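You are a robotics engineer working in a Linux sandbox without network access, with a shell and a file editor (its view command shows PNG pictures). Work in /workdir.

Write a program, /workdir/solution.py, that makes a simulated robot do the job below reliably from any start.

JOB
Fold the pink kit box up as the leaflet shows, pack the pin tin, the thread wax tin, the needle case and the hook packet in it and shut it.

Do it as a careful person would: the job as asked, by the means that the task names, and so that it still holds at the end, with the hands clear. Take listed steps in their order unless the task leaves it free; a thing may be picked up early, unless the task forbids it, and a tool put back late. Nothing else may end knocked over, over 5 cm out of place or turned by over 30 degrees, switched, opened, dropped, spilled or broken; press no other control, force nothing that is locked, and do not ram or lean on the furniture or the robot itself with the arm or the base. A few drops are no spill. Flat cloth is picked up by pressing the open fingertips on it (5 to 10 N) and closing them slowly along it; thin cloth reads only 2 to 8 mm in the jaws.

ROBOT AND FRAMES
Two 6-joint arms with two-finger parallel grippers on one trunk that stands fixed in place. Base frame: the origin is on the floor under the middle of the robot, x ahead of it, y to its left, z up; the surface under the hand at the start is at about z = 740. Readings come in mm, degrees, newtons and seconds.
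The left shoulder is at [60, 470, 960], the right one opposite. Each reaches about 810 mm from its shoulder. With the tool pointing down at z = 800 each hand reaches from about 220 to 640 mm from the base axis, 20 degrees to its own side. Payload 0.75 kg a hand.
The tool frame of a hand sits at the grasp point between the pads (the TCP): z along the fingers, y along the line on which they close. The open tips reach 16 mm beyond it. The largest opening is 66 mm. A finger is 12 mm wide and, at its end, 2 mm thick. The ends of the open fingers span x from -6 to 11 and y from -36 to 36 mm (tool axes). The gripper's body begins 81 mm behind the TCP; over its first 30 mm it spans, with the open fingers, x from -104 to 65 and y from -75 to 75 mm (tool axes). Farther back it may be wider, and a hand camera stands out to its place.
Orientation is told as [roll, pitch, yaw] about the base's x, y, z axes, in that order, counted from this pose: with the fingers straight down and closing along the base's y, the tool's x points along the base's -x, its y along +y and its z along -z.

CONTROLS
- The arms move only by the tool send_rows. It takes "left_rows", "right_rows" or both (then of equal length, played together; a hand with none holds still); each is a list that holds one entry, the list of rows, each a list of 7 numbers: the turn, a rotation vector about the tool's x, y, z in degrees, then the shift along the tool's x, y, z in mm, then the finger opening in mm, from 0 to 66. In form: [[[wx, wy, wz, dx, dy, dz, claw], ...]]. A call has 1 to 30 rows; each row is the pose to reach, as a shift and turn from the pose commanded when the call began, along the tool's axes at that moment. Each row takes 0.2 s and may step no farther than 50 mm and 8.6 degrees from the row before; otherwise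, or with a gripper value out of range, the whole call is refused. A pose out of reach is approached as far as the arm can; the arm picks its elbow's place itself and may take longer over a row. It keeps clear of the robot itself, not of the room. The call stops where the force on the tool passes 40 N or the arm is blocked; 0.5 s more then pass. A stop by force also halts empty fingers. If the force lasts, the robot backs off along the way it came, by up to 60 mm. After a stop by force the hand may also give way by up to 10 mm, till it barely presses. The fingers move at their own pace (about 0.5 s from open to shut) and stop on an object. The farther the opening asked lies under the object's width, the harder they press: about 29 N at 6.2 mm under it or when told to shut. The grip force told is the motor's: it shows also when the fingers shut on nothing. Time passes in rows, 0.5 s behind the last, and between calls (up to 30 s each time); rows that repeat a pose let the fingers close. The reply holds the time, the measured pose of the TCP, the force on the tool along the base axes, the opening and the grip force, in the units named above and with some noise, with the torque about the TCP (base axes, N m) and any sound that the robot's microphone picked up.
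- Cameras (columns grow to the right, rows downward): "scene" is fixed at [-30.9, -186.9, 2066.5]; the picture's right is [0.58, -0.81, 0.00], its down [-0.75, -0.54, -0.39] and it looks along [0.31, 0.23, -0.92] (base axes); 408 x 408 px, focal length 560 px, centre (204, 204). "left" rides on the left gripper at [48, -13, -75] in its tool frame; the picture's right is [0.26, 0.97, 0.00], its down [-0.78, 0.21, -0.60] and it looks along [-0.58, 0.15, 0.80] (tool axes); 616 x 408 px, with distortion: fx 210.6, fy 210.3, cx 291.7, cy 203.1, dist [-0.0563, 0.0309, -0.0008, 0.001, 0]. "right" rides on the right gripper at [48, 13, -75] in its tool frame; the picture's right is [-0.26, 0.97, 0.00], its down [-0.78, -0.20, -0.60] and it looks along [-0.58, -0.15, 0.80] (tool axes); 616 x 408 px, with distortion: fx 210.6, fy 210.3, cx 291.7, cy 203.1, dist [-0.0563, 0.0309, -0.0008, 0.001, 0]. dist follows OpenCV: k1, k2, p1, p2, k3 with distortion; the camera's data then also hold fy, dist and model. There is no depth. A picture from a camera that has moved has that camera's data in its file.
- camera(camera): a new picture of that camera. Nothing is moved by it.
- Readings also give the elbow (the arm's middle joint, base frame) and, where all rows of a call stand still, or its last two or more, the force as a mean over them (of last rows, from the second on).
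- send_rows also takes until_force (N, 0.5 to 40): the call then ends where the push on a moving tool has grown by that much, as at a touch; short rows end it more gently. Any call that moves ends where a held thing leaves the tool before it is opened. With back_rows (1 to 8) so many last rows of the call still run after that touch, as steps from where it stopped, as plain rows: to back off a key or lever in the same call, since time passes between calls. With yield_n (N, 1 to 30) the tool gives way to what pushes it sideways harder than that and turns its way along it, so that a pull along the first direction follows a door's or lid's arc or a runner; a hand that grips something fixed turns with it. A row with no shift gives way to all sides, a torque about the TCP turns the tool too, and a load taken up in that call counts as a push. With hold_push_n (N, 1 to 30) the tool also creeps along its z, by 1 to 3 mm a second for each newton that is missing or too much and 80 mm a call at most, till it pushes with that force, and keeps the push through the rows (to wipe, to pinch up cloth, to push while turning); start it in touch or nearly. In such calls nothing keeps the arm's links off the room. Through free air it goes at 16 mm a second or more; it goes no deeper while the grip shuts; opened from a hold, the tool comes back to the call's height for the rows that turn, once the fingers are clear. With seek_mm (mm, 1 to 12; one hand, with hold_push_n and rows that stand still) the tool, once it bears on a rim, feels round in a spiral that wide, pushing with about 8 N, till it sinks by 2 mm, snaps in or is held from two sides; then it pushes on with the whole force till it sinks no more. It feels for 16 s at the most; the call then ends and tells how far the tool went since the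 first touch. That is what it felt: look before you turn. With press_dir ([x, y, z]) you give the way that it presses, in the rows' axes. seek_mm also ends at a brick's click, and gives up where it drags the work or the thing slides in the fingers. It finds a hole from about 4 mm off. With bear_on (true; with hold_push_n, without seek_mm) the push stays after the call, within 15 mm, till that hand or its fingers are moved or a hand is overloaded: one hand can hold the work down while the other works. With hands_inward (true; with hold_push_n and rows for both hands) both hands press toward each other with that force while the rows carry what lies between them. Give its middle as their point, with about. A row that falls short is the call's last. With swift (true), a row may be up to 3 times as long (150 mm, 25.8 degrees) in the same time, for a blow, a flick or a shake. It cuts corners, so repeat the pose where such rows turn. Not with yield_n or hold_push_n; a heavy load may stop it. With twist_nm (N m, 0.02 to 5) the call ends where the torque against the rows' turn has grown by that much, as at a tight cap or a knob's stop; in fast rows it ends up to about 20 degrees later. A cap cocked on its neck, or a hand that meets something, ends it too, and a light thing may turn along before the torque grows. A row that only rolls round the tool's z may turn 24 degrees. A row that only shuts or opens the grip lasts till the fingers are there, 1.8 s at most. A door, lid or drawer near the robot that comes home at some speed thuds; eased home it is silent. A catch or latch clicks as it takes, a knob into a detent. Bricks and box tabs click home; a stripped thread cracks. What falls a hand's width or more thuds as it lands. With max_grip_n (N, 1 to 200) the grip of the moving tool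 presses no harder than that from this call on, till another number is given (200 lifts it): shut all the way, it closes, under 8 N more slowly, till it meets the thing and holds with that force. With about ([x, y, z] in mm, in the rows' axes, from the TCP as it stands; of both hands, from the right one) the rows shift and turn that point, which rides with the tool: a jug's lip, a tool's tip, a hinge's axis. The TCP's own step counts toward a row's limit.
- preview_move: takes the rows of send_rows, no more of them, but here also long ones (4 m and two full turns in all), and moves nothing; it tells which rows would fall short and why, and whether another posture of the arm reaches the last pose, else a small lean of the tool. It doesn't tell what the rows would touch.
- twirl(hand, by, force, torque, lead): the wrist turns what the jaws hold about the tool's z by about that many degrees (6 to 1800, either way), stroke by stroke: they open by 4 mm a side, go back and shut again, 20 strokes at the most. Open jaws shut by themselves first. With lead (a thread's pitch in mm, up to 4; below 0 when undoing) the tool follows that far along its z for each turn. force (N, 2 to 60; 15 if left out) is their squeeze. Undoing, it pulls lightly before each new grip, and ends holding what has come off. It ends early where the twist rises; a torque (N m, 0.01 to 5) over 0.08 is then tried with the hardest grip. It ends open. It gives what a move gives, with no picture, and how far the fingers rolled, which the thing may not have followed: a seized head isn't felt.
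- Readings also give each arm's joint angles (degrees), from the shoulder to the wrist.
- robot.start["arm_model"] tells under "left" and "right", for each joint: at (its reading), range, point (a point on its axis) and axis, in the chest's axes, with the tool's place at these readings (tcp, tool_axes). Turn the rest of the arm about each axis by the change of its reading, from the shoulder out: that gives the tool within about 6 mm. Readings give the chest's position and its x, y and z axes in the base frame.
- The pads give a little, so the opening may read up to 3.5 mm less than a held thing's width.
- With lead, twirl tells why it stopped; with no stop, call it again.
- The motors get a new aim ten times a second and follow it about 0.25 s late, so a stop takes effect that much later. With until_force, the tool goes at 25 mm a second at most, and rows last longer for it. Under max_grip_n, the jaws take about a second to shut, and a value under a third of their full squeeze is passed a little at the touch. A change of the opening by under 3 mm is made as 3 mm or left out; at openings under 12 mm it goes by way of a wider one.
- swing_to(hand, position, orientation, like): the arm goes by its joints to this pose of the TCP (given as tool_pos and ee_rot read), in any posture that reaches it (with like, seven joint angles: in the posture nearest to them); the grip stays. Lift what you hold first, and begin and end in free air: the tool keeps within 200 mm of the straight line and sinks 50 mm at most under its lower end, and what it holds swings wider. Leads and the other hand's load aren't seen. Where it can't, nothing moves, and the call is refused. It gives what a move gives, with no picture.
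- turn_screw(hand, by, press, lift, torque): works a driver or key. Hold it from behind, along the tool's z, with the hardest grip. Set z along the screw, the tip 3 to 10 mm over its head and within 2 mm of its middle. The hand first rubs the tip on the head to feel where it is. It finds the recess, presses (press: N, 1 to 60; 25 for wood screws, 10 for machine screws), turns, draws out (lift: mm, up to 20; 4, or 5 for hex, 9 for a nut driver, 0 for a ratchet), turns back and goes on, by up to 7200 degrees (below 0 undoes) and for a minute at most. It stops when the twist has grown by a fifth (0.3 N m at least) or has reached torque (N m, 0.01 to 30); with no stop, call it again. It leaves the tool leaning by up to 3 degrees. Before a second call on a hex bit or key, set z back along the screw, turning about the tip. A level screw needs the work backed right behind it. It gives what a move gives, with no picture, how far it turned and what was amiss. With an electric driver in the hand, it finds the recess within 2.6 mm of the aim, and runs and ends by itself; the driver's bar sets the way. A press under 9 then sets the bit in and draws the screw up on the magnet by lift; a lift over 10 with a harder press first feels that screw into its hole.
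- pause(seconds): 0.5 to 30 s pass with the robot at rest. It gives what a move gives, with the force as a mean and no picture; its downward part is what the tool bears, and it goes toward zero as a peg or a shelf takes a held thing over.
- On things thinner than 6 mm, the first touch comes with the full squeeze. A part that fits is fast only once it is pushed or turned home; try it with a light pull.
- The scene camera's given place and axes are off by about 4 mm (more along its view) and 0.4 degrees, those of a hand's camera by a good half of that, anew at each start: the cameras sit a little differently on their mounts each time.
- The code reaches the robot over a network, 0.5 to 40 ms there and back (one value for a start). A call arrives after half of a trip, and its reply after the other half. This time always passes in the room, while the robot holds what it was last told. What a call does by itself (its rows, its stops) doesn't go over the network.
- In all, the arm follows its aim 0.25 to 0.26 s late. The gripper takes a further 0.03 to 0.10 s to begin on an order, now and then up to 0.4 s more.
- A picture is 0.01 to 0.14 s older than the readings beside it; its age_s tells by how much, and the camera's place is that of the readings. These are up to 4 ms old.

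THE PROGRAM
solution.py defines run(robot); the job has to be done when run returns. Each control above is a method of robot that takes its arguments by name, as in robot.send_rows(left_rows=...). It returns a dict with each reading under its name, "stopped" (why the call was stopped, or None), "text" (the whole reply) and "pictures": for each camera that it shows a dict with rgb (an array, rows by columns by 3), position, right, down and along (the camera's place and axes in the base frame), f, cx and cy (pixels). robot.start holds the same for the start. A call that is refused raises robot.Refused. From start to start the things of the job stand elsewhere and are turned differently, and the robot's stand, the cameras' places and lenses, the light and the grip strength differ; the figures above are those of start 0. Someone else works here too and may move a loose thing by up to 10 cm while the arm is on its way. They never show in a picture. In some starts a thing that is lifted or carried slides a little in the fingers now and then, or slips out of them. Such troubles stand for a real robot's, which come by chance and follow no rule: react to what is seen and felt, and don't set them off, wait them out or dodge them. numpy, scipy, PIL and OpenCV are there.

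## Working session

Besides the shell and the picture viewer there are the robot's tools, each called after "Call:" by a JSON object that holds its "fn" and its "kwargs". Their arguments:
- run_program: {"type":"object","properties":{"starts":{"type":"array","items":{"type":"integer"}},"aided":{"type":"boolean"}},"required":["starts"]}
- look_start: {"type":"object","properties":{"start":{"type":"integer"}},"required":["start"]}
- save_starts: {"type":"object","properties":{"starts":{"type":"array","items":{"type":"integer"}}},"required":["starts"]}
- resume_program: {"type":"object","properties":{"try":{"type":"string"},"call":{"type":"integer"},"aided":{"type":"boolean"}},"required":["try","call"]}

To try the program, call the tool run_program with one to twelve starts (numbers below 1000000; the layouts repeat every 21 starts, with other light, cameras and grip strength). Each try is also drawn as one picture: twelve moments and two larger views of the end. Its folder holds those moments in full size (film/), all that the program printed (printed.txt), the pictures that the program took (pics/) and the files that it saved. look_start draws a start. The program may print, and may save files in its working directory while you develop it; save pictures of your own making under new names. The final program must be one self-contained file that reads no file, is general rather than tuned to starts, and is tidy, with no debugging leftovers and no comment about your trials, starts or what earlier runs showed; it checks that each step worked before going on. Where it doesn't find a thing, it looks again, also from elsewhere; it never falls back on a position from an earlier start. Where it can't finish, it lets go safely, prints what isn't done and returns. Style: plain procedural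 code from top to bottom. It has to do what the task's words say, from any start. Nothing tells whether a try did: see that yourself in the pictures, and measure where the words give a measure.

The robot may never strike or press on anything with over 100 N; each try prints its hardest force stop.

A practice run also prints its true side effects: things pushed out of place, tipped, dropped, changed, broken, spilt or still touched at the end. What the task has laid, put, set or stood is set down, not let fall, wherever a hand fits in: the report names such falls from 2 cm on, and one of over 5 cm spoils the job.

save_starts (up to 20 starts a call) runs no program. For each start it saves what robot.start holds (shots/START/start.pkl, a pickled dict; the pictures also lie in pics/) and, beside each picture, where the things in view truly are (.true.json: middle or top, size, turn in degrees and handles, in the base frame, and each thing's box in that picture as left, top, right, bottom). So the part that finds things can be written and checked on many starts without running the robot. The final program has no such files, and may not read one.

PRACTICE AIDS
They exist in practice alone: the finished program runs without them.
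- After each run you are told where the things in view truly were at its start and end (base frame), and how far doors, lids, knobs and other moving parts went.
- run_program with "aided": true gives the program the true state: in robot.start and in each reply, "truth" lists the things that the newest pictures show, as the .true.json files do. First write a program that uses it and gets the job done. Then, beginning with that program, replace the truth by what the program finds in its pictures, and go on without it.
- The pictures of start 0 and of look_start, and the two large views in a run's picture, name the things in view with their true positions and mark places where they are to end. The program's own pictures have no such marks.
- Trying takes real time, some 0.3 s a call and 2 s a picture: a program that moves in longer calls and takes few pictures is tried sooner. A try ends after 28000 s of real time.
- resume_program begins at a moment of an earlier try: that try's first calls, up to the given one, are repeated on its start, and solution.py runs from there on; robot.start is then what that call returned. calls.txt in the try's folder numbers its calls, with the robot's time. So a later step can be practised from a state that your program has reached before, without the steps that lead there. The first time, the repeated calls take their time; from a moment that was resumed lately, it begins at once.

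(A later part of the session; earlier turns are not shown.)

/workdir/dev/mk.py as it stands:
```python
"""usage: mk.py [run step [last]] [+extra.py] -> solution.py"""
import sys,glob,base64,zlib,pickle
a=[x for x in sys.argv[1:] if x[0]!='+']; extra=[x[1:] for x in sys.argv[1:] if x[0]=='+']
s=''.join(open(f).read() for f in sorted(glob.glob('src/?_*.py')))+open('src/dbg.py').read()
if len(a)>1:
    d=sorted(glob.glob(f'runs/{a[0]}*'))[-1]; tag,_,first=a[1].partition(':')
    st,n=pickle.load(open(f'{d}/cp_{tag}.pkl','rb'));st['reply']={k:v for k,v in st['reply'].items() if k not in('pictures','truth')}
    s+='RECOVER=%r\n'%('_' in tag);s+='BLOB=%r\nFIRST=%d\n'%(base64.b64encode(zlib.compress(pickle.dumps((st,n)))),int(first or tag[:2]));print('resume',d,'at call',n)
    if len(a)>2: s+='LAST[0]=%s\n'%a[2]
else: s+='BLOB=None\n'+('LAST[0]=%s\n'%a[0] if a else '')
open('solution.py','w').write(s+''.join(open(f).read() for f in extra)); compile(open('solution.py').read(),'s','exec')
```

Call:
{"fn": "resume_program", "kwargs": {"try": "099_start2116", "call": 222, "aided": true}}

```text
start 2116: the program ran to its end; ended at 563 s after 70 calls; force stops 0; side effects: none; picture: runs/104_start2116/film.png
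truly, at the start (base frame, mm): pink kit box middle [392.0, -114.0, 741.0], turned 10.0 degrees; pin tin middle [516.0, 343.0, 757.0], turned -76.0 degrees; pink kit box inside top [392.0, -112.0, 743.0], turned 10.0 degrees; thread wax tin middle [536.0, 265.0, 757.0], turned -76.0 degrees; needle case middle [453.0, 285.0, 757.0], turned -72.0 degrees; hook packet middle [383.0, 267.0, 757.0], turned -81.0 degrees; pink kit box left lid wing middle [251.0, 54.0, 741.0], turned to 0.0 degrees (shut 90.0, open 0.0); pink kit box left back ear middle [257.0, -41.0, 741.0], turned to 0.0 degrees (shut 90.0, open 0.0); pink kit box back wall middle [376.0, -19.0, 741.0], turned to -0.0 degrees (shut 90.0, open 0.0); pink kit box lid middle [360.0, 70.0, 741.0], turned to 0.0 degrees (shut 90.0, open 0.0); pink kit box left side middle [274.0, -134.0, 741.0], turned to 0.0 degrees (shut 90.0, open 0.0); pink kit box lid flap middle [345.0, 155.0, 741.0], turned to 0.0 degrees (shut 90.0, open 0.0); pink kit box right lid wing middle [468.0, 92.0, 741.0], turned to 0.0 degrees (shut 90.0, open 0.0); notions board middle [458.0, 287.0, 744.0], turned -76.0 degrees; pink kit box right back ear middle [495.0, 1.0, 741.0], turned to 0.0 degrees (shut 90.0, open 0.0); pink kit box left front ear middle [291.0, -230.0, 741.0], turned to -0.0 degrees (shut 90.0, open 0.0)
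truly, at the end (base frame, mm): pink kit box middle [383.0, -122.0, 742.0], turned -26.0 degrees; pin tin middle [516.0, 343.0, 757.0], turned -76.0 degrees; pink kit box inside top [384.0, -120.0, 743.0], turned -26.0 degrees; thread wax tin middle [536.0, 265.0, 757.0], turned -76.0 degrees; needle case middle [453.0, 285.0, 757.0], turned -72.0 degrees; hook packet middle [383.0, 267.0, 757.0], turned -81.0 degrees; pink kit box wall top middle [353.0, -184.0, 790.0], turned to 87.2 degrees (shut 90.0, open 0.0); pink kit box front wall middle [352.0, -187.0, 766.0], turned to 89.4 degrees (shut 90.0, open 0.0); pink kit box inner wall middle [355.0, -180.0, 766.0], turned to 92.0 degrees (shut 90.0, open 0.0); notions board middle [458.0, 287.0, 744.0], turned -76.0 degrees; pink kit box right side middle [470.0, -164.0, 766.0], turned to 91.1 degrees (shut 90.0, open 0.0); pink kit box left side middle [297.0, -80.0, 766.0], turned to 91.6 degrees (shut 90.0, open 0.0); pink kit box left lid wing middle [367.0, 96.0, 742.0], turned to 0.3 degrees (shut 90.0, open 0.0); pink kit box left back ear middle [352.0, -28.0, 765.0], turned to 85.3 degrees (shut 90.0, open 0.0); pink kit box right back ear middle [477.0, -87.0, 765.0], turned to 81.4 degrees (shut 90.0, open 0.0); pink kit box lid flap middle [502.0, 123.0, 742.0], turned to 0.1 degrees (shut 90.0, open 0.0)
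truly, parts that move: pink kit box left lid wing turns from 90 (shut) to 0 (open) degrees: 0 at the start, 0 to 0.3 on the way, 0.3 at the end; pink kit box left back ear turns from 90 (shut) to 0 (open) degrees: 0 at the start, 0 to 85.3 on the way, 85.3 at the end; pink kit box back wall turns from 90 (shut) to 0 (open) degrees: -0 at the start, -0 to 0.2 on the way, -0 at the end; pink kit box lid turns from 90 (shut) to 0 (open) degrees: 0 at the start, 0 to 0 on the way, -0 at the end; pink kit box left side turns from 90 (shut) to 0 (open) degrees: 0 at the start, 0 to 91.7 on the way, 91.6 at the end; pink kit box lid flap turns from 90 (shut) to 0 (open) degrees: 0 at the start, 0 to 0.1 on the way, 0.1 at the end; pink kit box right lid wing turns from 90 (shut) to 0 (open) degrees: 0 at the start, 0 to 0 on the way, 0 at the end; pink kit box right back ear turns from 90 (shut) to 0 (open) degrees: 0 at the start, 0 to 81.5 on the way, 81.4 at the end
STOP dev stop
```

```bash
cd /workdir && cp -r src bak/src_104 && python3 dev/final.py && cp solution.py bak/final_104.py && wc -l solution.py && python3 dev/mk.py
```

```text
unused top: []
2297 lines; over 130: 11
2296 solution.py
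```

Call:
{"fn": "run_program", "kwargs": {"starts": [2121,2122,2124,2125,2126,2127,2128,2129,2130,2137], "aided": false}}

```text
start 2121: the program ran to its end; ended at 1150 s after 612 calls; force stops 1, the hardest at 40 N; side effects: none; picture: runs/105_start2121/film.png
truly, at the start (base frame, mm): pink kit box middle [385.0, -101.0, 741.0], turned 22.0 degrees; pin tin middle [511.0, 339.0, 757.0], turned -87.0 degrees; pink kit box inside top [384.0, -99.0, 743.0], turned 22.0 degrees; thread wax tin middle [516.0, 259.0, 757.0], turned -87.0 degrees; needle case middle [439.0, 295.0, 757.0], turned -83.0 degrees; hook packet middle [366.0, 290.0, 757.0], turned -92.0 degrees; notions board middle [444.0, 295.0, 744.0], turned -87.0 degrees; pink kit box left back ear middle [237.0, -58.0, 741.0], turned to 0.0 degrees (shut 90.0, open 0.0); pink kit box back wall middle [349.0, -12.0, 741.0], turned to -0.0 degrees (shut 90.0, open 0.0); pink kit box left side middle [273.0, -146.0, 741.0], turned to 0.0 degrees (shut 90.0, open 0.0); pink kit box left lid wing middle [211.0, 33.0, 741.0], turned to 0.0 degrees (shut 90.0, open 0.0); pink kit box lid middle [315.0, 72.0, 741.0], turned to 0.0 degrees (shut 90.0, open 0.0); pink kit box right lid wing middle [415.0, 116.0, 741.0], turned to 0.0 degrees (shut 90.0, open 0.0); pink kit box lid flap middle [282.0, 152.0, 741.0], turned to 0.0 degrees (shut 90.0, open 0.0); pink kit box left front ear middle [310.0, -236.0, 741.0], turned to -0.0 degrees (shut 90.0, open 0.0); pink kit box front wall middle [421.0, -189.0, 741.0], turned to -0.0 degrees (shut 90.0, open 0.0)
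truly, at the end (base frame, mm): pink kit box middle [364.0, 32.0, 741.0], turned -120.0 degrees; pink kit box inside top [365.0, 32.0, 743.0], turned -120.0 degrees; notions board middle [444.0, 295.0, 744.0], turned -87.0 degrees; pink kit box wall top middle [305.0, 67.0, 790.0], turned to 87.3 degrees (shut 90.0, open 0.0); pink kit box left side middle [412.0, 115.0, 766.0], turned to 91.2 degrees (shut 90.0, open 0.0); pink kit box front wall middle [302.0, 69.0, 766.0], turned to 89.4 degrees (shut 90.0, open 0.0); pink kit box inner wall middle [308.0, 65.0, 766.0], turned to 91.8 degrees (shut 90.0, open 0.0); pink kit box lid flap middle [312.0, 63.0, 765.0], turned to 85.3 degrees (shut 90.0, open 0.0); pink kit box right side middle [315.0, -51.0, 766.0], turned to 89.8 degrees (shut 90.0, open 0.0); pink kit box right lid wing middle [322.0, -49.0, 769.0], turned to 92.6 degrees (shut 90.0, open 0.0); pink kit box lid middle [370.0, 29.0, 787.0], turned to 94.4 degrees (shut 90.0, open 0.0)
truly, parts that move: pink kit box left back ear turns from 90 (shut) to 0 (open) degrees: 0 at the start, -16.3 to 147 on the way, 87.5 at the end; pink kit box back wall turns from 90 (shut) to 0 (open) degrees: -0 at the start, -0.6 to 90.9 on the way, 87.5 at the end; pink kit box left side turns from 90 (shut) to 0 (open) degrees: 0 at the start, 0 to 142.1 on the way, 91.2 at the end; pink kit box left lid wing turns from 90 (shut) to 0 (open) degrees: 0 at the start, 0 to 166 on the way, 96.8 at the end; pink kit box lid turns from 90 (shut) to 0 (open) degrees: 0 at the start, -0.3 to 94.4 on the way, 94.4 at the end; pink kit box right lid wing turns from 90 (shut) to 0 (open) degrees: 0 at the start, 0 to 159.9 on the way, 92.6 at the end; pink kit box lid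 flap turns from 90 (shut) to 0 (open) degrees: 0 at the start, 0 to 122 on the way, 85.3 at the end; pink kit box left front ear turns from 90 (shut) to 0 (open) degrees: -0 at the start, -16.3 to 142.3 on the way, 89.6 at the end
The box is folded, packed and shut.

start 2122: the program ran to its end; ended at 1078 s after 565 calls; force stops 0; side effects: none; picture: runs/105_start2122/film.png
truly, at the start (base frame, mm): pink kit box middle [359.0, -128.0, 741.0], turned 3.0 degrees; pin tin middle [521.0, 308.0, 757.0], turned -95.0 degrees; pink kit box inside top [359.0, -126.0, 743.0], turned 3.0 degrees; thread wax tin middle [514.0, 228.0, 757.0], turned -95.0 degrees; needle case middle [443.0, 275.0, 757.0], turned -91.0 degrees; hook packet middle [370.0, 281.0, 757.0], turned -100.0 degrees; pink kit box left back ear middle [234.0, -39.0, 741.0], turned to 0.0 degrees (shut 90.0, open 0.0); pink kit box back wall middle [354.0, -32.0, 741.0], turned to -0.0 degrees (shut 90.0, open 0.0); pink kit box left side middle [239.0, -134.0, 741.0], turned to 0.0 degrees (shut 90.0, open 0.0); pink kit box left lid wing middle [239.0, 55.0, 741.0], turned to 0.0 degrees (shut 90.0, open 0.0); pink kit box lid middle [349.0, 58.0, 741.0], turned to 0.0 degrees (shut 90.0, open 0.0); pink kit box lid flap middle [344.0, 144.0, 741.0], turned to 0.0 degrees (shut 90.0, open 0.0); pink kit box left front ear middle [244.0, -232.0, 741.0], turned to -0.0 degrees (shut 90.0, open 0.0); pink kit box right back ear middle [474.0, -26.0, 741.0], turned to 0.0 degrees (shut 90.0, open 0.0); pink kit box front wall middle [364.0, -223.0, 741.0], turned to -0.0 degrees (shut 90.0, open 0.0); pink kit box right lid wing middle [459.0, 67.0, 741.0], turned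 to 0.0 degrees (shut 90.0, open 0.0)
truly, at the end (base frame, mm): pink kit box middle [364.0, 28.0, 741.0], turned -121.0 degrees; pin tin middle [360.0, 66.0, 752.0], turned -126.0 degrees; pink kit box inside top [365.0, 27.0, 743.0], turned -121.0 degrees; thread wax tin middle [324.0, 12.0, 752.0], turned -126.0 degrees; notions board middle [448.0, 274.0, 744.0], turned -95.0 degrees; pink kit box wall top middle [306.0, 64.0, 790.0], turned to 87.3 degrees (shut 90.0, open 0.0); pink kit box left side middle [414.0, 110.0, 766.0], turned to 90.5 degrees (shut 90.0, open 0.0); pink kit box front wall middle [303.0, 65.0, 766.0], turned to 89.4 degrees (shut 90.0, open 0.0); pink kit box inner wall middle [309.0, 62.0, 766.0], turned to 91.9 degrees (shut 90.0, open 0.0); pink kit box lid flap middle [313.0, 59.0, 767.0], turned to 86.1 degrees (shut 90.0, open 0.0); pink kit box right side middle [314.0, -55.0, 766.0], turned to 89.6 degrees (shut 90.0, open 0.0); pink kit box right lid wing middle [321.0, -51.0, 770.0], turned to 95.7 degrees (shut 90.0, open 0.0); pink kit box lid middle [370.0, 24.0, 788.0], turned to 93.5 degrees (shut 90.0, open 0.0)
truly, parts that move: pink kit box left back ear turns from 90 (shut) to 0 (open) degrees: 0 at the start, -16 to 145 on the way, 86.7 at the end; pink kit box back wall turns from 90 (shut) to 0 (open) degrees: -0 at the start, -2.4 to 90.6 on the way, 87.4 at the end; pink kit box left side turns from 90 (shut) to 0 (open) degrees: 0 at the start, 0 to 141.9 on the way, 90.5 at the end; pink kit box left lid wing turns from 90 (shut) to 0 (open) degrees: 0 at the start, 0 to 163 on the way, 94.7 at the end; pink kit box lid turns from 90 (shut) to 0 (open) degrees: 0 at the start, -0.1 to 93.5 on the way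, 93.5 at the end; pink kit box lid flap turns from 90 (shut) to 0 (open) degrees: 0 at the start, 0 to 123.6 on the way, 86.1 at the end; pink kit box left front ear turns from 90 (shut) to 0 (open) degrees: -0 at the start, -16.1 to 142.2 on the way, 89.6 at the end; pink kit box right back ear turns from 90 (shut) to 0 (open) degrees: 0 at the start, -2.5 to 144.9 on the way, 89.4 at the end
The box is folded, packed and shut.

start 2124: the program ran to its end; ended at 1095 s after 580 calls; force stops 0; side effects: none; picture: runs/105_start2124/film.png
truly, at the start (base frame, mm): pink kit box middle [457.0, -120.0, 741.0], turned -1.0 degrees; pin tin middle [508.0, 326.0, 757.0], turned -84.0 degrees; pink kit box inside top [457.0, -118.0, 743.0], turned -1.0 degrees; thread wax tin middle [516.0, 247.0, 757.0], turned -84.0 degrees; needle case middle [437.0, 279.0, 757.0], turned -80.0 degrees; hook packet middle [365.0, 271.0, 757.0], turned -89.0 degrees; pink kit box left back ear middle [338.0, -23.0, 741.0], turned to 0.0 degrees (shut 90.0, open 0.0); pink kit box left side middle [337.0, -118.0, 741.0], turned to 0.0 degrees (shut 90.0, open 0.0); pink kit box left lid wing middle [350.0, 71.0, 741.0], turned to 0.0 degrees (shut 90.0, open 0.0); pink kit box back wall middle [459.0, -24.0, 741.0], turned to -0.0 degrees (shut 90.0, open 0.0); pink kit box left front ear middle [336.0, -215.0, 741.0], turned to -0.0 degrees (shut 90.0, open 0.0); pink kit box lid middle [460.0, 67.0, 741.0], turned to 0.0 degrees (shut 90.0, open 0.0); notions board middle [442.0, 279.0, 744.0], turned -84.0 degrees; pink kit box front wall middle [456.0, -215.0, 741.0], turned to -0.0 degrees (shut 90.0, open 0.0); pink kit box wall top middle [456.0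, -243.0, 741.0], turned to -0.0 degrees (shut 90.0, open 0.0); pink kit box lid flap middle [461.0, 153.0, 741.0], turned to 0.0 degrees (shut 90.0, open 0.0)
truly, at the end (base frame, mm): pink kit box middle [370.0, 34.0, 741.0], turned -121.0 degrees; pink kit box inside top [371.0, 34.0, 743.0], turned -121.0 degrees; notions board middle [442.0, 279.0, 744.0], turned -84.0 degrees; pink kit box wall top middle [311.0, 70.0, 790.0], turned to 86.6 degrees (shut 90.0, open 0.0); pink kit box left side middle [419.0, 117.0, 766.0], turned to 91.3 degrees (shut 90.0, open 0.0); pink kit box front wall middle [308.0, 72.0, 766.0], turned to 89.4 degrees (shut 90.0, open 0.0); pink kit box inner wall middle [314.0, 68.0, 766.0], turned to 92.6 degrees (shut 90.0, open 0.0); pink kit box lid flap middle [318.0, 66.0, 765.0], turned to 85.1 degrees (shut 90.0, open 0.0); pink kit box right side middle [320.0, -48.0, 766.0], turned to 90.3 degrees (shut 90.0, open 0.0); pink kit box right lid wing middle [327.0, -46.0, 769.0], turned to 92.9 degrees (shut 90.0, open 0.0); pink kit box lid middle [376.0, 31.0, 787.0], turned to 94.6 degrees (shut 90.0, open 0.0)
truly, parts that move: pink kit box left back ear turns from 90 (shut) to 0 (open) degrees: 0 at the start, -17.4 to 143.6 on the way, 89.5 at the end; pink kit box left side turns from 90 (shut) to 0 (open) degrees: 0 at the start, 0 to 142.4 on the way, 91.3 at the end; pink kit box left lid wing turns from 90 (shut) to 0 (open) degrees: 0 at the start, 0 to 163.5 on the way, 95 at the end; pink kit box back wall turns from 90 (shut) to 0 (open) degrees: -0 at the start, -3.6 to 90.7 on the way, 87.5 at the end; pink kit box left front ear turns from 90 (shut) to 0 (open) degrees: -0 at the start, -17.4 to 142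 on the way, 89.6 at the end; pink kit box lid turns from 90 (shut) to 0 (open) degrees: 0 at the start, -0.2 to 94.6 on the way, 94.6 at the end; pink kit box front wall turns from 90 (shut) to 0 (open) degrees: -0 at the start, -0 to 90.7 on the way, 89.4 at the end; pink kit box wall top turns from 90 (shut) to 0 (open) degrees: -0 at the start, -0.3 to 87.3 on the way, 86.6 at the end
The box is folded, packed and shut.

start 2125: the program ran to its end; ended at 1101 s after 580 calls; force stops 0; side effects: none; picture: runs/105_start2125/film.png
truly, at the start (base frame, mm): pink kit box middle [392.0, -108.0, 741.0], turned -177.0 degrees; pin tin middle [544.0, 319.0, 757.0], turned -87.0 degrees; pink kit box inside top [392.0, -109.0, 743.0], turned -177.0 degrees; thread wax tin middle [548.0, 239.0, 757.0], turned -87.0 degrees; needle case middle [471.0, 275.0, 757.0], turned -83.0 degrees; hook packet middle [398.0, 271.0, 757.0], turned -92.0 degrees; pink kit box right front ear middle [266.0, -17.0, 741.0], turned to -0.0 degrees (shut 90.0, open 0.0); pink kit box right side middle [271.0, -115.0, 741.0], turned to 0.0 degrees (shut 90.0, open 0.0); pink kit box front wall middle [386.0, -12.0, 741.0], turned to -0.0 degrees (shut 90.0, open 0.0); notions board middle [476.0, 275.0, 744.0], turned -87.0 degrees; pink kit box wall top middle [385.0, 15.0, 741.0], turned to -0.0 degrees (shut 90.0, open 0.0); pink kit box inner wall middle [383.0, 42.0, 741.0], turned to -0.0 degrees (shut 90.0, open 0.0); pink kit box right back ear middle [277.0, -210.0, 741.0], turned to 0.0 degrees (shut 90.0, open 0.0); pink kit box back wall middle [397.0, -203.0, 741.0], turned to -0.0 degrees (shut 90.0, open 0.0); pink kit box left front ear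 middle [507.0, -4.0, 741.0], turned to -0.0 degrees (shut 90.0, open 0.0); pink kit box left side middle [512.0, -101.0, 741.0], turned to 0.0 degrees (shut 90.0, open 0.0)
truly, at the end (base frame, mm): pink kit box inside top [372.0, 35.0, 743.0], turned -122.0 degrees; notions board middle [476.0, 275.0, 744.0], turned -87.0 degrees; pink kit box wall top middle [312.0, 72.0, 790.0], turned to 78.8 degrees (shut 90.0, open 0.0); pink kit box left side middle [421.0, 117.0, 766.0], turned to 91.6 degrees (shut 90.0, open 0.0); pink kit box front wall middle [309.0, 74.0, 766.0], turned to 89.5 degrees (shut 90.0, open 0.0); pink kit box inner wall middle [315.0, 70.0, 767.0], turned to 100.2 degrees (shut 90.0, open 0.0); pink kit box lid flap middle [319.0, 67.0, 766.0], turned to 85.6 degrees (shut 90.0, open 0.0); pink kit box right side middle [319.0, -46.0, 766.0], turned to 91.4 degrees (shut 90.0, open 0.0); pink kit box right lid wing middle [326.0, -44.0, 769.0], turned to 94.7 degrees (shut 90.0, open 0.0); pink kit box lid middle [376.0, 32.0, 788.0], turned to 94.1 degrees (shut 90.0, open 0.0)
truly, parts that move: pink kit box right front ear turns from 90 (shut) to 0 (open) degrees: -0 at the start, -11.5 to 142.7 on the way, 89.6 at the end; pink kit box right side turns from 90 (shut) to 0 (open) degrees: 0 at the start, 0 to 140 on the way, 91.4 at the end; pink kit box front wall turns from 90 (shut) to 0 (open) degrees: -0 at the start, -1.2 to 90.9 on the way, 89.5 at the end; pink kit box wall top turns from 90 (shut) to 0 (open) degrees: -0 at the start, -0 to 83.5 on the way, 78.8 at the end; pink kit box inner wall turns from 90 (shut) to 0 (open) degrees: -0 at the start, -0 to 137.1 on the way, 100.2 at the end; pink kit box right back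 ear turns from 90 (shut) to 0 (open) degrees: 0 at the start, -11.4 to 152.2 on the way, 89.5 at the end; pink kit box back wall turns from 90 (shut) to 0 (open) degrees: -0 at the start, -0.5 to 90.6 on the way, 87.5 at the end; pink kit box left front ear turns from 90 (shut) to 0 (open) degrees: -0 at the start, -4.3 to 140.3 on the way, 89.6 at the end
The box is folded, packed and shut.

start 2126: the program ran to its end; ended at 1110 s after 589 calls; force stops 0; side effects: none; picture: runs/105_start2126/film.png
truly, at the start (base frame, mm): pink kit box middle [356.0, -58.0, 741.0], turned 23.0 degrees; pin tin middle [505.0, 376.0, 757.0], turned -86.0 degrees; pink kit box inside top [355.0, -56.0, 743.0], turned 23.0 degrees; thread wax tin middle [511.0, 296.0, 757.0], turned -86.0 degrees; needle case middle [434.0, 330.0, 757.0], turned -82.0 degrees; hook packet middle [361.0, 325.0, 757.0], turned -91.0 degrees; pink kit box back wall middle [319.0, 31.0, 741.0], turned to -0.0 degrees (shut 90.0, open 0.0); pink kit box right side middle [467.0, -11.0, 741.0], turned to 0.0 degrees (shut 90.0, open 0.0); pink kit box right back ear middle [430.0, 77.0, 741.0], turned to 0.0 degrees (shut 90.0, open 0.0); pink kit box front wall middle [393.0, -146.0, 741.0], turned to -0.0 degrees (shut 90.0, open 0.0); pink kit box left side middle [245.0, -104.0, 741.0], turned to 0.0 degrees (shut 90.0, open 0.0); pink kit box left back ear middle [208.0, -16.0, 741.0], turned to 0.0 degrees (shut 90.0, open 0.0); pink kit box lid middle [284.0, 114.0, 741.0], turned to -0.0 degrees (shut 90.0, open 0.0); pink kit box wall top middle [404.0, -171.0, 741.0], turned to -0.0 degrees (shut 90.0, open 0.0); pink kit box right front ear middle [505.0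, -101.0, 741.0], turned to -0.0 degrees (shut 90.0, open 0.0); pink kit box right lid wing middle [384.0, 159.0, 741.0], turned to 0.0 degrees (shut 90.0, open 0.0)
truly, at the end (base frame, mm): pink kit box middle [367.0, 38.0, 741.0], turned -121.0 degrees; pink kit box inside top [368.0, 37.0, 743.0], turned -121.0 degrees; notions board middle [439.0, 330.0, 744.0], turned -86.0 degrees; pink kit box wall top middle [308.0, 74.0, 790.0], turned to 87.0 degrees (shut 90.0, open 0.0); pink kit box left side middle [416.0, 120.0, 766.0], turned to 90.9 degrees (shut 90.0, open 0.0); pink kit box front wall middle [305.0, 75.0, 766.0], turned to 89.4 degrees (shut 90.0, open 0.0); pink kit box inner wall middle [311.0, 72.0, 766.0], turned to 92.2 degrees (shut 90.0, open 0.0); pink kit box lid flap middle [315.0, 69.0, 766.0], turned to 85.6 degrees (shut 90.0, open 0.0); pink kit box right side middle [317.0, -44.0, 766.0], turned to 89.8 degrees (shut 90.0, open 0.0); pink kit box right lid wing middle [324.0, -42.0, 770.0], turned to 94.1 degrees (shut 90.0, open 0.0); pink kit box lid middle [373.0, 35.0, 788.0], turned to 94.1 degrees (shut 90.0, open 0.0)
truly, parts that move: pink kit box back wall turns from 90 (shut) to 0 (open) degrees: -0 at the start, -0.1 to 90.6 on the way, 87.5 at the end; pink kit box right side turns from 90 (shut) to 0 (open) degrees: 0 at the start, 0 to 137.5 on the way, 89.8 at the end; pink kit box right back ear turns from 90 (shut) to 0 (open) degrees: 0 at the start, -6.1 to 145.1 on the way, 89.4 at the end; pink kit box front wall turns from 90 (shut) to 0 (open) degrees: -0 at the start, -0.1 to 90.6 on the way, 89.4 at the end; pink kit box left side turns from 90 (shut) to 0 (open) degrees: 0 at the start, 0 to 143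 on the way, 90.9 at the end; pink kit box left back ear turns from 90 (shut) to 0 (open) degrees: 0 at the start, -19 to 147.4 on the way, 87.1 at the end; pink kit box lid turns from 90 (shut) to 0 (open) degrees: -0 at the start, -0.3 to 94.1 on the way, 94.1 at the end; pink kit box wall top turns from 90 (shut) to 0 (open) degrees: -0 at the start, -0 to 89.6 on the way, 87 at the end
The box is folded, packed and shut.

start 2127: the program ran to its end; ended at 1183 s after 616 calls; force stops 0; side effects: none; picture: runs/105_start2127/film.png
truly, at the start (base frame, mm): pink kit box middle [346.0, -118.0, 741.0], turned 162.0 degrees; pin tin middle [533.0, 315.0, 757.0], turned -92.0 degrees; pink kit box inside top [346.0, -120.0, 743.0], turned 162.0 degrees; thread wax tin middle [531.0, 235.0, 757.0], turned -92.0 degrees; needle case middle [457.0, 277.0, 757.0], turned -88.0 degrees; hook packet middle [384.0, 279.0, 757.0], turned -97.0 degrees; pink kit box front wall middle [376.0, -27.0, 741.0], turned to -0.0 degrees (shut 90.0, open 0.0); pink kit box wall top middle [385.0, -1.0, 741.0], turned to -0.0 degrees (shut 90.0, open 0.0); pink kit box inner wall middle [393.0, 24.0, 741.0], turned to -0.0 degrees (shut 90.0, open 0.0); pink kit box right front ear middle [262.0, 12.0, 741.0], turned to -0.0 degrees (shut 90.0, open 0.0); pink kit box right side middle [232.0, -80.0, 741.0], turned to -0.0 degrees (shut 90.0, open 0.0); pink kit box left front ear middle [491.0, -64.0, 741.0], turned to -0.0 degrees (shut 90.0, open 0.0); pink kit box left side middle [461.0, -156.0, 741.0], turned to 0.0 degrees (shut 90.0, open 0.0); pink kit box back wall middle [316.0, -209.0, 741.0], turned to -0.0 degrees (shut 90.0, open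 0.0); pink kit box right back ear middle [202.0, -171.0, 741.0], turned to 0.0 degrees (shut 90.0, open 0.0); pink kit box left back ear middle [431.0, -246.0, 741.0], turned to 0.0 degrees (shut 90.0, open 0.0)
truly, at the end (base frame, mm): pink kit box middle [368.0, 36.0, 741.0], turned -122.0 degrees; pin tin middle [365.0, 74.0, 752.0], turned -123.0 degrees; pink kit box inside top [370.0, 35.0, 743.0], turned -122.0 degrees; thread wax tin middle [330.0, 22.0, 752.0], turned -124.0 degrees; notions board middle [462.0, 277.0, 744.0], turned -92.0 degrees; pink kit box wall top middle [310.0, 73.0, 790.0], turned to 89.7 degrees (shut 90.0, open 0.0); pink kit box left side middle [419.0, 118.0, 766.0], turned to 91.6 degrees (shut 90.0, open 0.0); pink kit box front wall middle [307.0, 74.0, 766.0], turned to 89.4 degrees (shut 90.0, open 0.0); pink kit box inner wall middle [313.0, 71.0, 766.0], turned to 89.5 degrees (shut 90.0, open 0.0); pink kit box lid flap middle [317.0, 68.0, 765.0], turned to 85.3 degrees (shut 90.0, open 0.0); pink kit box right side middle [318.0, -45.0, 766.0], turned to 91.5 degrees (shut 90.0, open 0.0); pink kit box lid middle [374.0, 33.0, 787.0], turned to 94.4 degrees (shut 90.0, open 0.0)
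truly, parts that move: pink kit box front wall turns from 90 (shut) to 0 (open) degrees: -0 at the start, -3.4 to 90.8 on the way, 89.4 at the end; pink kit box wall top turns from 90 (shut) to 0 (open) degrees: -0 at the start, -0.1 to 89.9 on the way, 89.7 at the end; pink kit box inner wall turns from 90 (shut) to 0 (open) degrees: -0 at the start, -0 to 136.6 on the way, 89.5 at the end; pink kit box right front ear turns from 90 (shut) to 0 (open) degrees: -0 at the start, -13.9 to 141.6 on the way, 89.6 at the end; pink kit box right side turns from 90 (shut) to 0 (open) degrees: -0 at the start, -0 to 141.2 on the way, 91.5 at the end; pink kit box left front ear turns from 90 (shut) to 0 (open) degrees: -0 at the start, -4.6 to 142.4 on the way, 89.6 at the end; pink kit box left side turns from 90 (shut) to 0 (open) degrees: 0 at the start, 0 to 136.7 on the way, 91.6 at the end; pink kit box back wall turns from 90 (shut) to 0 (open) degrees: -0 at the start, -1.8 to 90.8 on the way, 87.5 at the end
The box is folded, packed and shut.

start 2128: the program ran to its end; ended at 1044 s after 551 calls; force stops 0; side effects: none; picture: runs/105_start2128/film.png
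truly, at the start (base frame, mm): pink kit box middle [377.0, -102.0, 741.0], turned 12.0 degrees; pin tin middle [527.0, 326.0, 757.0], turned -95.0 degrees; pink kit box inside top [377.0, -100.0, 743.0], turned 12.0 degrees; thread wax tin middle [520.0, 247.0, 757.0], turned -95.0 degrees; needle case middle [449.0, 293.0, 757.0], turned -91.0 degrees; hook packet middle [376.0, 299.0, 757.0], turned -100.0 degrees; notions board middle [454.0, 293.0, 744.0], turned -95.0 degrees; pink kit box left back ear middle [239.0, -34.0, 741.0], turned to 0.0 degrees (shut 90.0, open 0.0); pink kit box back wall middle [357.0, -8.0, 741.0], turned to -0.0 degrees (shut 90.0, open 0.0); pink kit box left side middle [259.0, -127.0, 741.0], turned to 0.0 degrees (shut 90.0, open 0.0); pink kit box left lid wing middle [229.0, 60.0, 741.0], turned to 0.0 degrees (shut 90.0, open 0.0); pink kit box lid middle [338.0, 80.0, 741.0], turned to 0.0 degrees (shut 90.0, open 0.0); pink kit box lid flap middle [319.0, 164.0, 741.0], turned to 0.0 degrees (shut 90.0, open 0.0); pink kit box left front ear middle [280.0, -223.0, 741.0], turned to -0.0 degrees (shut 90.0, open 0.0); pink kit box front wall middle [398.0, -195.0, 741.0], turned to -0.0 degrees (shut 90.0, open 0.0); pink kit box right back ear middle [475.0, 17.0, 741.0], turned to 0.0 degrees (shut 90.0, open 0.0)
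truly, at the end (base frame, mm): pink kit box inside top [374.0, 34.0, 743.0], turned -120.0 degrees; notions board middle [454.0, 293.0, 744.0], turned -95.0 degrees; pink kit box wall top middle [313.0, 69.0, 790.0], turned to 87.3 degrees (shut 90.0, open 0.0); pink kit box left side middle [421.0, 117.0, 766.0], turned to 90.9 degrees (shut 90.0, open 0.0); pink kit box front wall middle [310.0, 71.0, 766.0], turned to 89.4 degrees (shut 90.0, open 0.0); pink kit box inner wall middle [316.0, 67.0, 766.0], turned to 91.8 degrees (shut 90.0, open 0.0); pink kit box lid flap middle [320.0, 65.0, 763.0], turned to 84.5 degrees (shut 90.0, open 0.0); pink kit box right side middle [324.0, -49.0, 766.0], turned to 89.9 degrees (shut 90.0, open 0.0); pink kit box right lid wing middle [331.0, -46.0, 768.0], turned to 95.5 degrees (shut 90.0, open 0.0); pink kit box lid middle [378.0, 31.0, 786.0], turned to 95.2 degrees (shut 90.0, open 0.0)
truly, parts that move: pink kit box left back ear turns from 90 (shut) to 0 (open) degrees: 0 at the start, -14.8 to 148 on the way, 87.2 at the end; pink kit box back wall turns from 90 (shut) to 0 (open) degrees: -0 at the start, -1.4 to 90.6 on the way, 87.6 at the end; pink kit box left side turns from 90 (shut) to 0 (open) degrees: 0 at the start, 0 to 141.6 on the way, 90.9 at the end; pink kit box left lid wing turns from 90 (shut) to 0 (open) degrees: 0 at the start, 0 to 163 on the way, 94.5 at the end; pink kit box lid turns from 90 (shut) to 0 (open) degrees: 0 at the start, -0.2 to 95.3 on the way, 95.2 at the end; pink kit box lid flap turns from 90 (shut) to 0 (open) degrees: 0 at the start, 0 to 120.1 on the way, 84.5 at the end; pink kit box left front ear turns from 90 (shut) to 0 (open) degrees: -0 at the start, -14.8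 to 142.4 on the way, 89.6 at the end; pink kit box front wall turns from 90 (shut) to 0 (open) degrees: -0 at the start, -0 to 90.7 on the way, 89.4 at the end
The box is folded, packed and shut.

start 2129: the program ran to its end; ended at 1118 s after 602 calls; force stops 0; side effects: none; picture: runs/105_start2129/film.png
truly, at the start (base frame, mm): pink kit box middle [436.0, -94.0, 741.0], turned -12.0 degrees; pin tin middle [511.0, 331.0, 757.0], turned -89.0 degrees; pink kit box inside top [437.0, -92.0, 743.0], turned -12.0 degrees; thread wax tin middle [513.0, 251.0, 757.0], turned -89.0 degrees; needle case middle [437.0, 289.0, 757.0], turned -85.0 degrees; hook packet middle [364.0, 287.0, 757.0], turned -94.0 degrees; pink kit box left side middle [318.0, -70.0, 741.0], turned to 0.0 degrees (shut 90.0, open 0.0); pink kit box left back ear middle [338.0, 23.0, 741.0], turned to 0.0 degrees (shut 90.0, open 0.0); notions board middle [442.0, 289.0, 744.0], turned -89.0 degrees; pink kit box back wall middle [456.0, 0.0, 741.0], turned to -0.0 degrees (shut 90.0, open 0.0); pink kit box left front ear middle [299.0, -165.0, 741.0], turned to -0.0 degrees (shut 90.0, open 0.0); pink kit box front wall middle [417.0, -188.0, 741.0], turned to -0.0 degrees (shut 90.0, open 0.0); pink kit box left lid wing middle [367.0, 113.0, 741.0], turned to 0.0 degrees (shut 90.0, open 0.0); pink kit box wall top middle [412.0, -215.0, 741.0], turned to -0.0 degrees (shut 90.0, open 0.0); pink kit box lid middle [474.0, 88.0, 741.0], turned to 0.0 degrees (shut 90.0, open 0.0); pink kit box inner wall middle [406.0, -241.0, 741.0], turned to 0.0 degrees (shut 90.0, open 0.0)
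truly, at the end (base frame, mm): pink kit box inside top [371.0, 32.0, 743.0], turned -121.0 degrees; notions board middle [442.0, 289.0, 744.0], turned -89.0 degrees; pink kit box wall top middle [310.0, 68.0, 790.0], turned to 87.3 degrees (shut 90.0, open 0.0); pink kit box left side middle [418.0, 115.0, 766.0], turned to 91.3 degrees (shut 90.0, open 0.0); pink kit box front wall middle [307.0, 70.0, 766.0], turned to 89.4 degrees (shut 90.0, open 0.0); pink kit box inner wall middle [313.0, 66.0, 766.0], turned to 91.8 degrees (shut 90.0, open 0.0); pink kit box lid flap middle [317.0, 64.0, 766.0], turned to 85.4 degrees (shut 90.0, open 0.0); pink kit box right side middle [320.0, -50.0, 766.0], turned to 90.1 degrees (shut 90.0, open 0.0); pink kit box right lid wing middle [327.0, -47.0, 769.0], turned to 96.9 degrees (shut 90.0, open 0.0); pink kit box lid middle [375.0, 29.0, 787.0], turned to 94.3 degrees (shut 90.0, open 0.0)
truly, parts that move: pink kit box left side turns from 90 (shut) to 0 (open) degrees: 0 at the start, 0 to 139.4 on the way, 91.3 at the end; pink kit box left back ear turns from 90 (shut) to 0 (open) degrees: 0 at the start, -10.2 to 148.6 on the way, 87.7 at the end; pink kit box back wall turns from 90 (shut) to 0 (open) degrees: -0 at the start, -0.6 to 90.7 on the way, 87.5 at the end; pink kit box left front ear turns from 90 (shut) to 0 (open) degrees: -0 at the start, -10.2 to 141.2 on the way, 89.6 at the end; pink kit box front wall turns from 90 (shut) to 0 (open) degrees: -0 at the start, -0.1 to 90.7 on the way, 89.4 at the end; pink kit box left lid wing turns from 90 (shut) to 0 (open) degrees: 0 at the start, 0 to 164.2 on the way, 95.4 at the end; pink kit box wall top turns from 90 (shut) to 0 (open) degrees: -0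 at the start, -0 to 89.8 on the way, 87.3 at the end; pink kit box lid turns from 90 (shut) to 0 (open) degrees: 0 at the start, -0.2 to 94.3 on the way, 94.3 at the end
The box is folded, packed and shut.

start 2130: the program ran to its end; ended at 1094 s after 578 calls; force stops 1, the hardest at 40 N; side effects: none; picture: runs/105_start2130/film.png
truly, at the start (base frame, mm): pink kit box middle [448.0, -71.0, 741.0], turned 0.0 degrees; pin tin middle [528.0, 374.0, 757.0], turned -88.0 degrees; pink kit box inside top [448.0, -69.0, 743.0], turned 0.0 degrees; thread wax tin middle [532.0, 294.0, 757.0], turned -88.0 degrees; needle case middle [455.0, 331.0, 757.0], turned -84.0 degrees; hook packet middle [382.0, 328.0, 757.0], turned -93.0 degrees; pink kit box left side middle [328.0, -71.0, 741.0], turned to 0.0 degrees (shut 90.0, open 0.0); notions board middle [460.0, 331.0, 744.0], turned -88.0 degrees; pink kit box left back ear middle [328.0, 25.0, 741.0], turned to 0.0 degrees (shut 90.0, open 0.0); pink kit box left front ear middle [328.0, -168.0, 741.0], turned to -0.0 degrees (shut 90.0, open 0.0); pink kit box lid flap middle [449.0, 201.0, 741.0], turned to 0.0 degrees (shut 90.0, open 0.0); pink kit box left lid wing middle [339.0, 119.0, 741.0], turned to 0.0 degrees (shut 90.0, open 0.0); pink kit box back wall middle [449.0, 25.0, 741.0], turned to -0.0 degrees (shut 90.0, open 0.0); pink kit box front wall middle [448.0, -167.0, 741.0], turned to -0.0 degrees (shut 90.0, open 0.0); pink kit box lid middle [449.0, 115.0, 741.0], turned to 0.0 degrees (shut 90.0, open 0.0); pink kit box wall top middle [448.0, -194.0, 741.0], turned to -0.0 degrees (shut 90.0, open 0.0)
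truly, at the end (base frame, mm): pink kit box middle [375.0, 37.0, 741.0], turned -120.0 degrees; pink kit box inside top [376.0, 36.0, 743.0], turned -120.0 degrees; notions board middle [460.0, 331.0, 744.0], turned -88.0 degrees; pink kit box wall top middle [315.0, 71.0, 790.0], turned to 89.1 degrees (shut 90.0, open 0.0); pink kit box left side middle [423.0, 120.0, 766.0], turned to 91.6 degrees (shut 90.0, open 0.0); pink kit box front wall middle [313.0, 73.0, 766.0], turned to 89.4 degrees (shut 90.0, open 0.0); pink kit box inner wall middle [319.0, 69.0, 766.0], turned to 90.1 degrees (shut 90.0, open 0.0); pink kit box lid flap middle [323.0, 67.0, 767.0], turned to 85.8 degrees (shut 90.0, open 0.0); pink kit box right side middle [326.0, -47.0, 766.0], turned to 89.6 degrees (shut 90.0, open 0.0); pink kit box right lid wing middle [333.0, -44.0, 770.0], turned to 94.6 degrees (shut 90.0, open 0.0); pink kit box lid middle [381.0, 33.0, 788.0], turned to 93.8 degrees (shut 90.0, open 0.0)
truly, parts that move: pink kit box left side turns from 90 (shut) to 0 (open) degrees: 0 at the start, 0 to 142.1 on the way, 91.6 at the end; pink kit box left back ear turns from 90 (shut) to 0 (open) degrees: 0 at the start, -16.4 to 149 on the way, 87.9 at the end; pink kit box left front ear turns from 90 (shut) to 0 (open) degrees: -0 at the start, -16.4 to 141.8 on the way, 89.6 at the end; pink kit box lid flap turns from 90 (shut) to 0 (open) degrees: 0 at the start, 0 to 122.8 on the way, 85.8 at the end; pink kit box left lid wing turns from 90 (shut) to 0 (open) degrees: 0 at the start, 0 to 161.8 on the way, 94.3 at the end; pink kit box back wall turns from 90 (shut) to 0 (open) degrees: -0 at the start, -1.1 to 90.7 on the way, 87.5 at the end; pink kit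 box front wall turns from 90 (shut) to 0 (open) degrees: -0 at the start, -0 to 90.7 on the way, 89.4 at the end; pink kit box lid turns from 90 (shut) to 0 (open) degrees: 0 at the start, -0.2 to 93.8 on the way, 93.8 at the end
The box is folded, packed and shut.

start 2137: the program ran to its end; ended at 1082 s after 572 calls; force stops 0; side effects: none; picture: runs/105_start2137/film.png
truly, at the start (base frame, mm): pink kit box middle [392.0, -114.0, 741.0], turned 10.0 degrees; pin tin middle [516.0, 343.0, 757.0], turned -76.0 degrees; pink kit box inside top [392.0, -112.0, 743.0], turned 10.0 degrees; thread wax tin middle [536.0, 265.0, 757.0], turned -76.0 degrees; needle case middle [453.0, 285.0, 757.0], turned -72.0 degrees; hook packet middle [383.0, 267.0, 757.0], turned -81.0 degrees; pink kit box back wall middle [376.0, -19.0, 741.0], turned to -0.0 degrees (shut 90.0, open 0.0); pink kit box lid middle [360.0, 70.0, 741.0], turned to 0.0 degrees (shut 90.0, open 0.0); pink kit box left back ear middle [257.0, -41.0, 741.0], turned to 0.0 degrees (shut 90.0, open 0.0); pink kit box left lid wing middle [251.0, 54.0, 741.0], turned to 0.0 degrees (shut 90.0, open 0.0); pink kit box right back ear middle [495.0, 1.0, 741.0], turned to 0.0 degrees (shut 90.0, open 0.0); pink kit box right lid wing middle [468.0, 92.0, 741.0], turned to 0.0 degrees (shut 90.0, open 0.0); pink kit box lid flap middle [345.0, 155.0, 741.0], turned to 0.0 degrees (shut 90.0, open 0.0); pink kit box left side middle [274.0, -134.0, 741.0], turned to 0.0 degrees (shut 90.0, open 0.0); pink kit box right side middle [511.0, -93.0, 741.0], turned to 0.0 degrees (shut 90.0, open 0.0); pink kit box front wall middle [409.0, -208.0, 741.0], turned to -0.0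 degrees (shut 90.0, open 0.0)
truly, at the end (base frame, mm): pink kit box inside top [365.0, 34.0, 743.0], turned -121.0 degrees; notions board middle [458.0, 287.0, 744.0], turned -76.0 degrees; pink kit box wall top middle [304.0, 70.0, 790.0], turned to 87.5 degrees (shut 90.0, open 0.0); pink kit box left side middle [412.0, 117.0, 766.0], turned to 91.6 degrees (shut 90.0, open 0.0); pink kit box front wall middle [302.0, 72.0, 766.0], turned to 89.4 degrees (shut 90.0, open 0.0); pink kit box inner wall middle [308.0, 68.0, 766.0], turned to 91.7 degrees (shut 90.0, open 0.0); pink kit box lid flap middle [312.0, 66.0, 765.0], turned to 84.9 degrees (shut 90.0, open 0.0); pink kit box right side middle [314.0, -48.0, 766.0], turned to 89.7 degrees (shut 90.0, open 0.0); pink kit box right lid wing middle [321.0, -46.0, 769.0], turned to 91.7 degrees (shut 90.0, open 0.0); pink kit box lid middle [369.0, 31.0, 787.0], turned to 94.7 degrees (shut 90.0, open 0.0)
truly, parts that move: pink kit box back wall turns from 90 (shut) to 0 (open) degrees: -0 at the start, -0.9 to 90.6 on the way, 87.5 at the end; pink kit box lid turns from 90 (shut) to 0 (open) degrees: 0 at the start, -0.3 to 94.7 on the way, 94.7 at the end; pink kit box left back ear turns from 90 (shut) to 0 (open) degrees: 0 at the start, -19 to 148 on the way, 87.9 at the end; pink kit box left lid wing turns from 90 (shut) to 0 (open) degrees: 0 at the start, 0 to 164.5 on the way, 95.4 at the end; pink kit box right back ear turns from 90 (shut) to 0 (open) degrees: 0 at the start, -4.9 to 141.7 on the way, 89.4 at the end; pink kit box right lid wing turns from 90 (shut) to 0 (open) degrees: 0 at the start, 0 to 158.3 on the way, 91.7 at the end; pink kit box lid flap turns from 90 (shut)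 to 0 (open) degrees: 0 at the start, 0 to 117.5 on the way, 84.9 at the end; pink kit box left side turns from 90 (shut) to 0 (open) degrees: 0 at the start, 0 to 143 on the way, 91.6 at the end
The box is folded, packed and shut.
```

```bash
cd /workdir && ls runs | tail -11 && cat dev/mis.sh && bash dev/mis.sh 105 | cut -c1-220
```

```text
104_start2116
105_start2121
105_start2122
105_start2124
105_start2125
105_start2126
105_start2127
105_start2128
105_start2129
105_start2130
105_start2137
#!/bin/bash
for d in runs/$1_start*; do echo "## $d"; awk '/^=====/{step=$0; sub(/ [0-9]$/,"",step)} /^MISHAP|^STOP/||(/^KNOCK/&&step!~/side up|raise the front/){print substr(step,7,32) " :: " substr($0,1,100)}' $d/dbg.txt | uniq -c | cut -c6-; done
## runs/105_start2121
 1 fold the left side up :: MISHAP stopped in row 8 (right hand): the force on the tool passed its limit at 40 N (the readings a
## runs/105_start2122
 1 fold the right back ear in :: MISHAP the box does not look as expected
## runs/105_start2124
## runs/105_start2125
## runs/105_start2126
## runs/105_start2127
 1 pack the thread wax tin :: MISHAP stopped in row 6 (left hand): the held thing left the tool; the commanded pose is now the mea
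 1 pack the needle case :: MISHAP the needle case is not in the fingers
## runs/105_start2128
## runs/105_start2129
## runs/105_start2130
 1 fold the right back ear in :: MISHAP stopped in row 4 (right hand): the force on the tool passed its limit at 40 N (the readings a
## runs/105_start2137
```

```bash
cd /workdir && for d in 105_start2121 105_start2130 099_start2111 099_start2120 105_start2122; do echo "## $d"; grep -n -B7 -m1 "^MISHAP" runs/$d/dbg.txt | cut -c1-260; done
```

```text
## 105_start2121
32-[62] look right 0.98/754 EST [429.2 -125.8 13.4] TRUE
33-[68] look right 0.98/781 EST [426.1 -124. 13.3] TRUE
34-[69] look left 1.00/429 EST [426.1 -124. 13.2] TRUE
35-PLAN 25/25 l [0 200] l0 hold [0 -30] l0
36-[72] look left 1.00/436 EST [426. -123.8 13.2] TRUE
37-[77] look right 0.98/729 EST [426. -123.8 13.2] TRUE
38-[78] stopped in row 8 (right hand): the force on the tool passed its limit at 40 N (the readings are from after the stop); the commanded pose is now the measured one
39:MISHAP stopped in row 8 (right hand): the force on the tool passed its limit at 40 N (the readings are from after the stop); the commanded pose is now the measured one
## 105_start2130
102-DONE fold the left back ear in EST [376.7 -201. 1.2] ssi-=81 fea-=82 bea-=89 ssi+=80 fea+=81 TRUE
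103-===== fold the right back ear in 0
104-CP 05 call 174 t=336
105-PLAN 22/17 r ((124, 104), array([-1. , 0.3]), -1) hold [0 230] l0
106-[176] look right 0.97/460 EST [377. -200.6 1.4] ssi+=79 TRUE
107-[179] twisted r tip[79.4 40. 26.8] err[-1.4 3.2 -1.3] F16 w3.9 g32.1
108-[183] right hand out of reach, approached as far as the arm can: row 4 (row 4: joint 2 at its end (1 is at the shoulder); short by 20.0 mm and 1.0 degrees) | stopped in row 4 (right hand): the force on the tool passed its limit at 40 N (the readings are fr
109:MISHAP stopped in row 4 (right hand): the force on the tool passed its limit at 40 N (the readings are from after the stop); the commanded pose is now the measured one
## 099_start2111
117-DONE fold the left back ear in EST [378.4 -202.4 1.9] ssi-=81 fea-=82 bea-=87 ssi+=81 fea+=81 TRUE
118-===== fold the right back ear in 0
119-CP 05 call 219 t=397
120-PLAN 22/17 r ((124, 104), array([-1. , 0.3]), -1) hold [0 230] l0
121-[221] look right 0.97/511 EST [378.7 -202.1 2.] ssi+=80 TRUE
122-[224] twisted r tip[80.4 37.6 27.1] err[-0.4 1. -1.1] F15 w3.4 g28.1
123-[228] stopped in row 4 (right hand): the force on the tool passed its limit at 40 N (the readings are from after the stop); the commanded pose is now the measured one
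124:MISHAP stopped in row 4 (right hand): the force on the tool passed its limit at 40 N (the readings are from after the stop); the commanded pose is now the measured one
## 099_start2120
102-DONE fold the left back ear in EST [375.4 -203.4 0.9] ssi-=81 fea-=82 bea-=88 ssi+=82 fea+=81 TRUE
103-===== fold the right back ear in 0
104-CP 05 call 174 t=332
105-PLAN 22/17 r ((124, 104), array([-1. , 0.3]), -1) hold [0 230] l0
106-[176] look right 0.97/524 EST [375.4 -202.9 1.1] ssi+=81 TRUE
107-[179] twisted r tip[79.4 36.2 27.6] err[-1.5 -0.4 -0.5] F18 w3.2 g23.1
108-[183] stopped in row 4 (right hand): the force on the tool passed its limit at 40 N (the readings are from after the stop); the commanded pose is now the measured one
109:MISHAP stopped in row 4 (right hand): the force on the tool passed its limit at 40 N (the readings are from after the stop); the commanded pose is now the measured one
## 105_start2122
97-[160] look right 0.92/592 EST [382.3 -205.7 1.9] ssi-=81 bea-=86 TRUE
98-DONE fold the left back ear in EST [382.3 -205.7 1.9] ssi-=81 fea-=82 bea-=86 ssi+=82 fea+=81 TRUE
99-===== fold the right back ear in 0
100-CP 05 call 160 t=332
101-PLAN 22/17 r ((124, 104), array([-1. , 0.3]), -1) hold [0 230] l0
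102-[162] look right 0.94/465 EST [383. -204.6 2.1] ssi+=80 TRUE
103-[165] twisted r tip[79.8 35.6 28.3] err[-1. -0.9 0.2] F18 w3.1 g23.1
104:MISHAP the box does not look as expected
```

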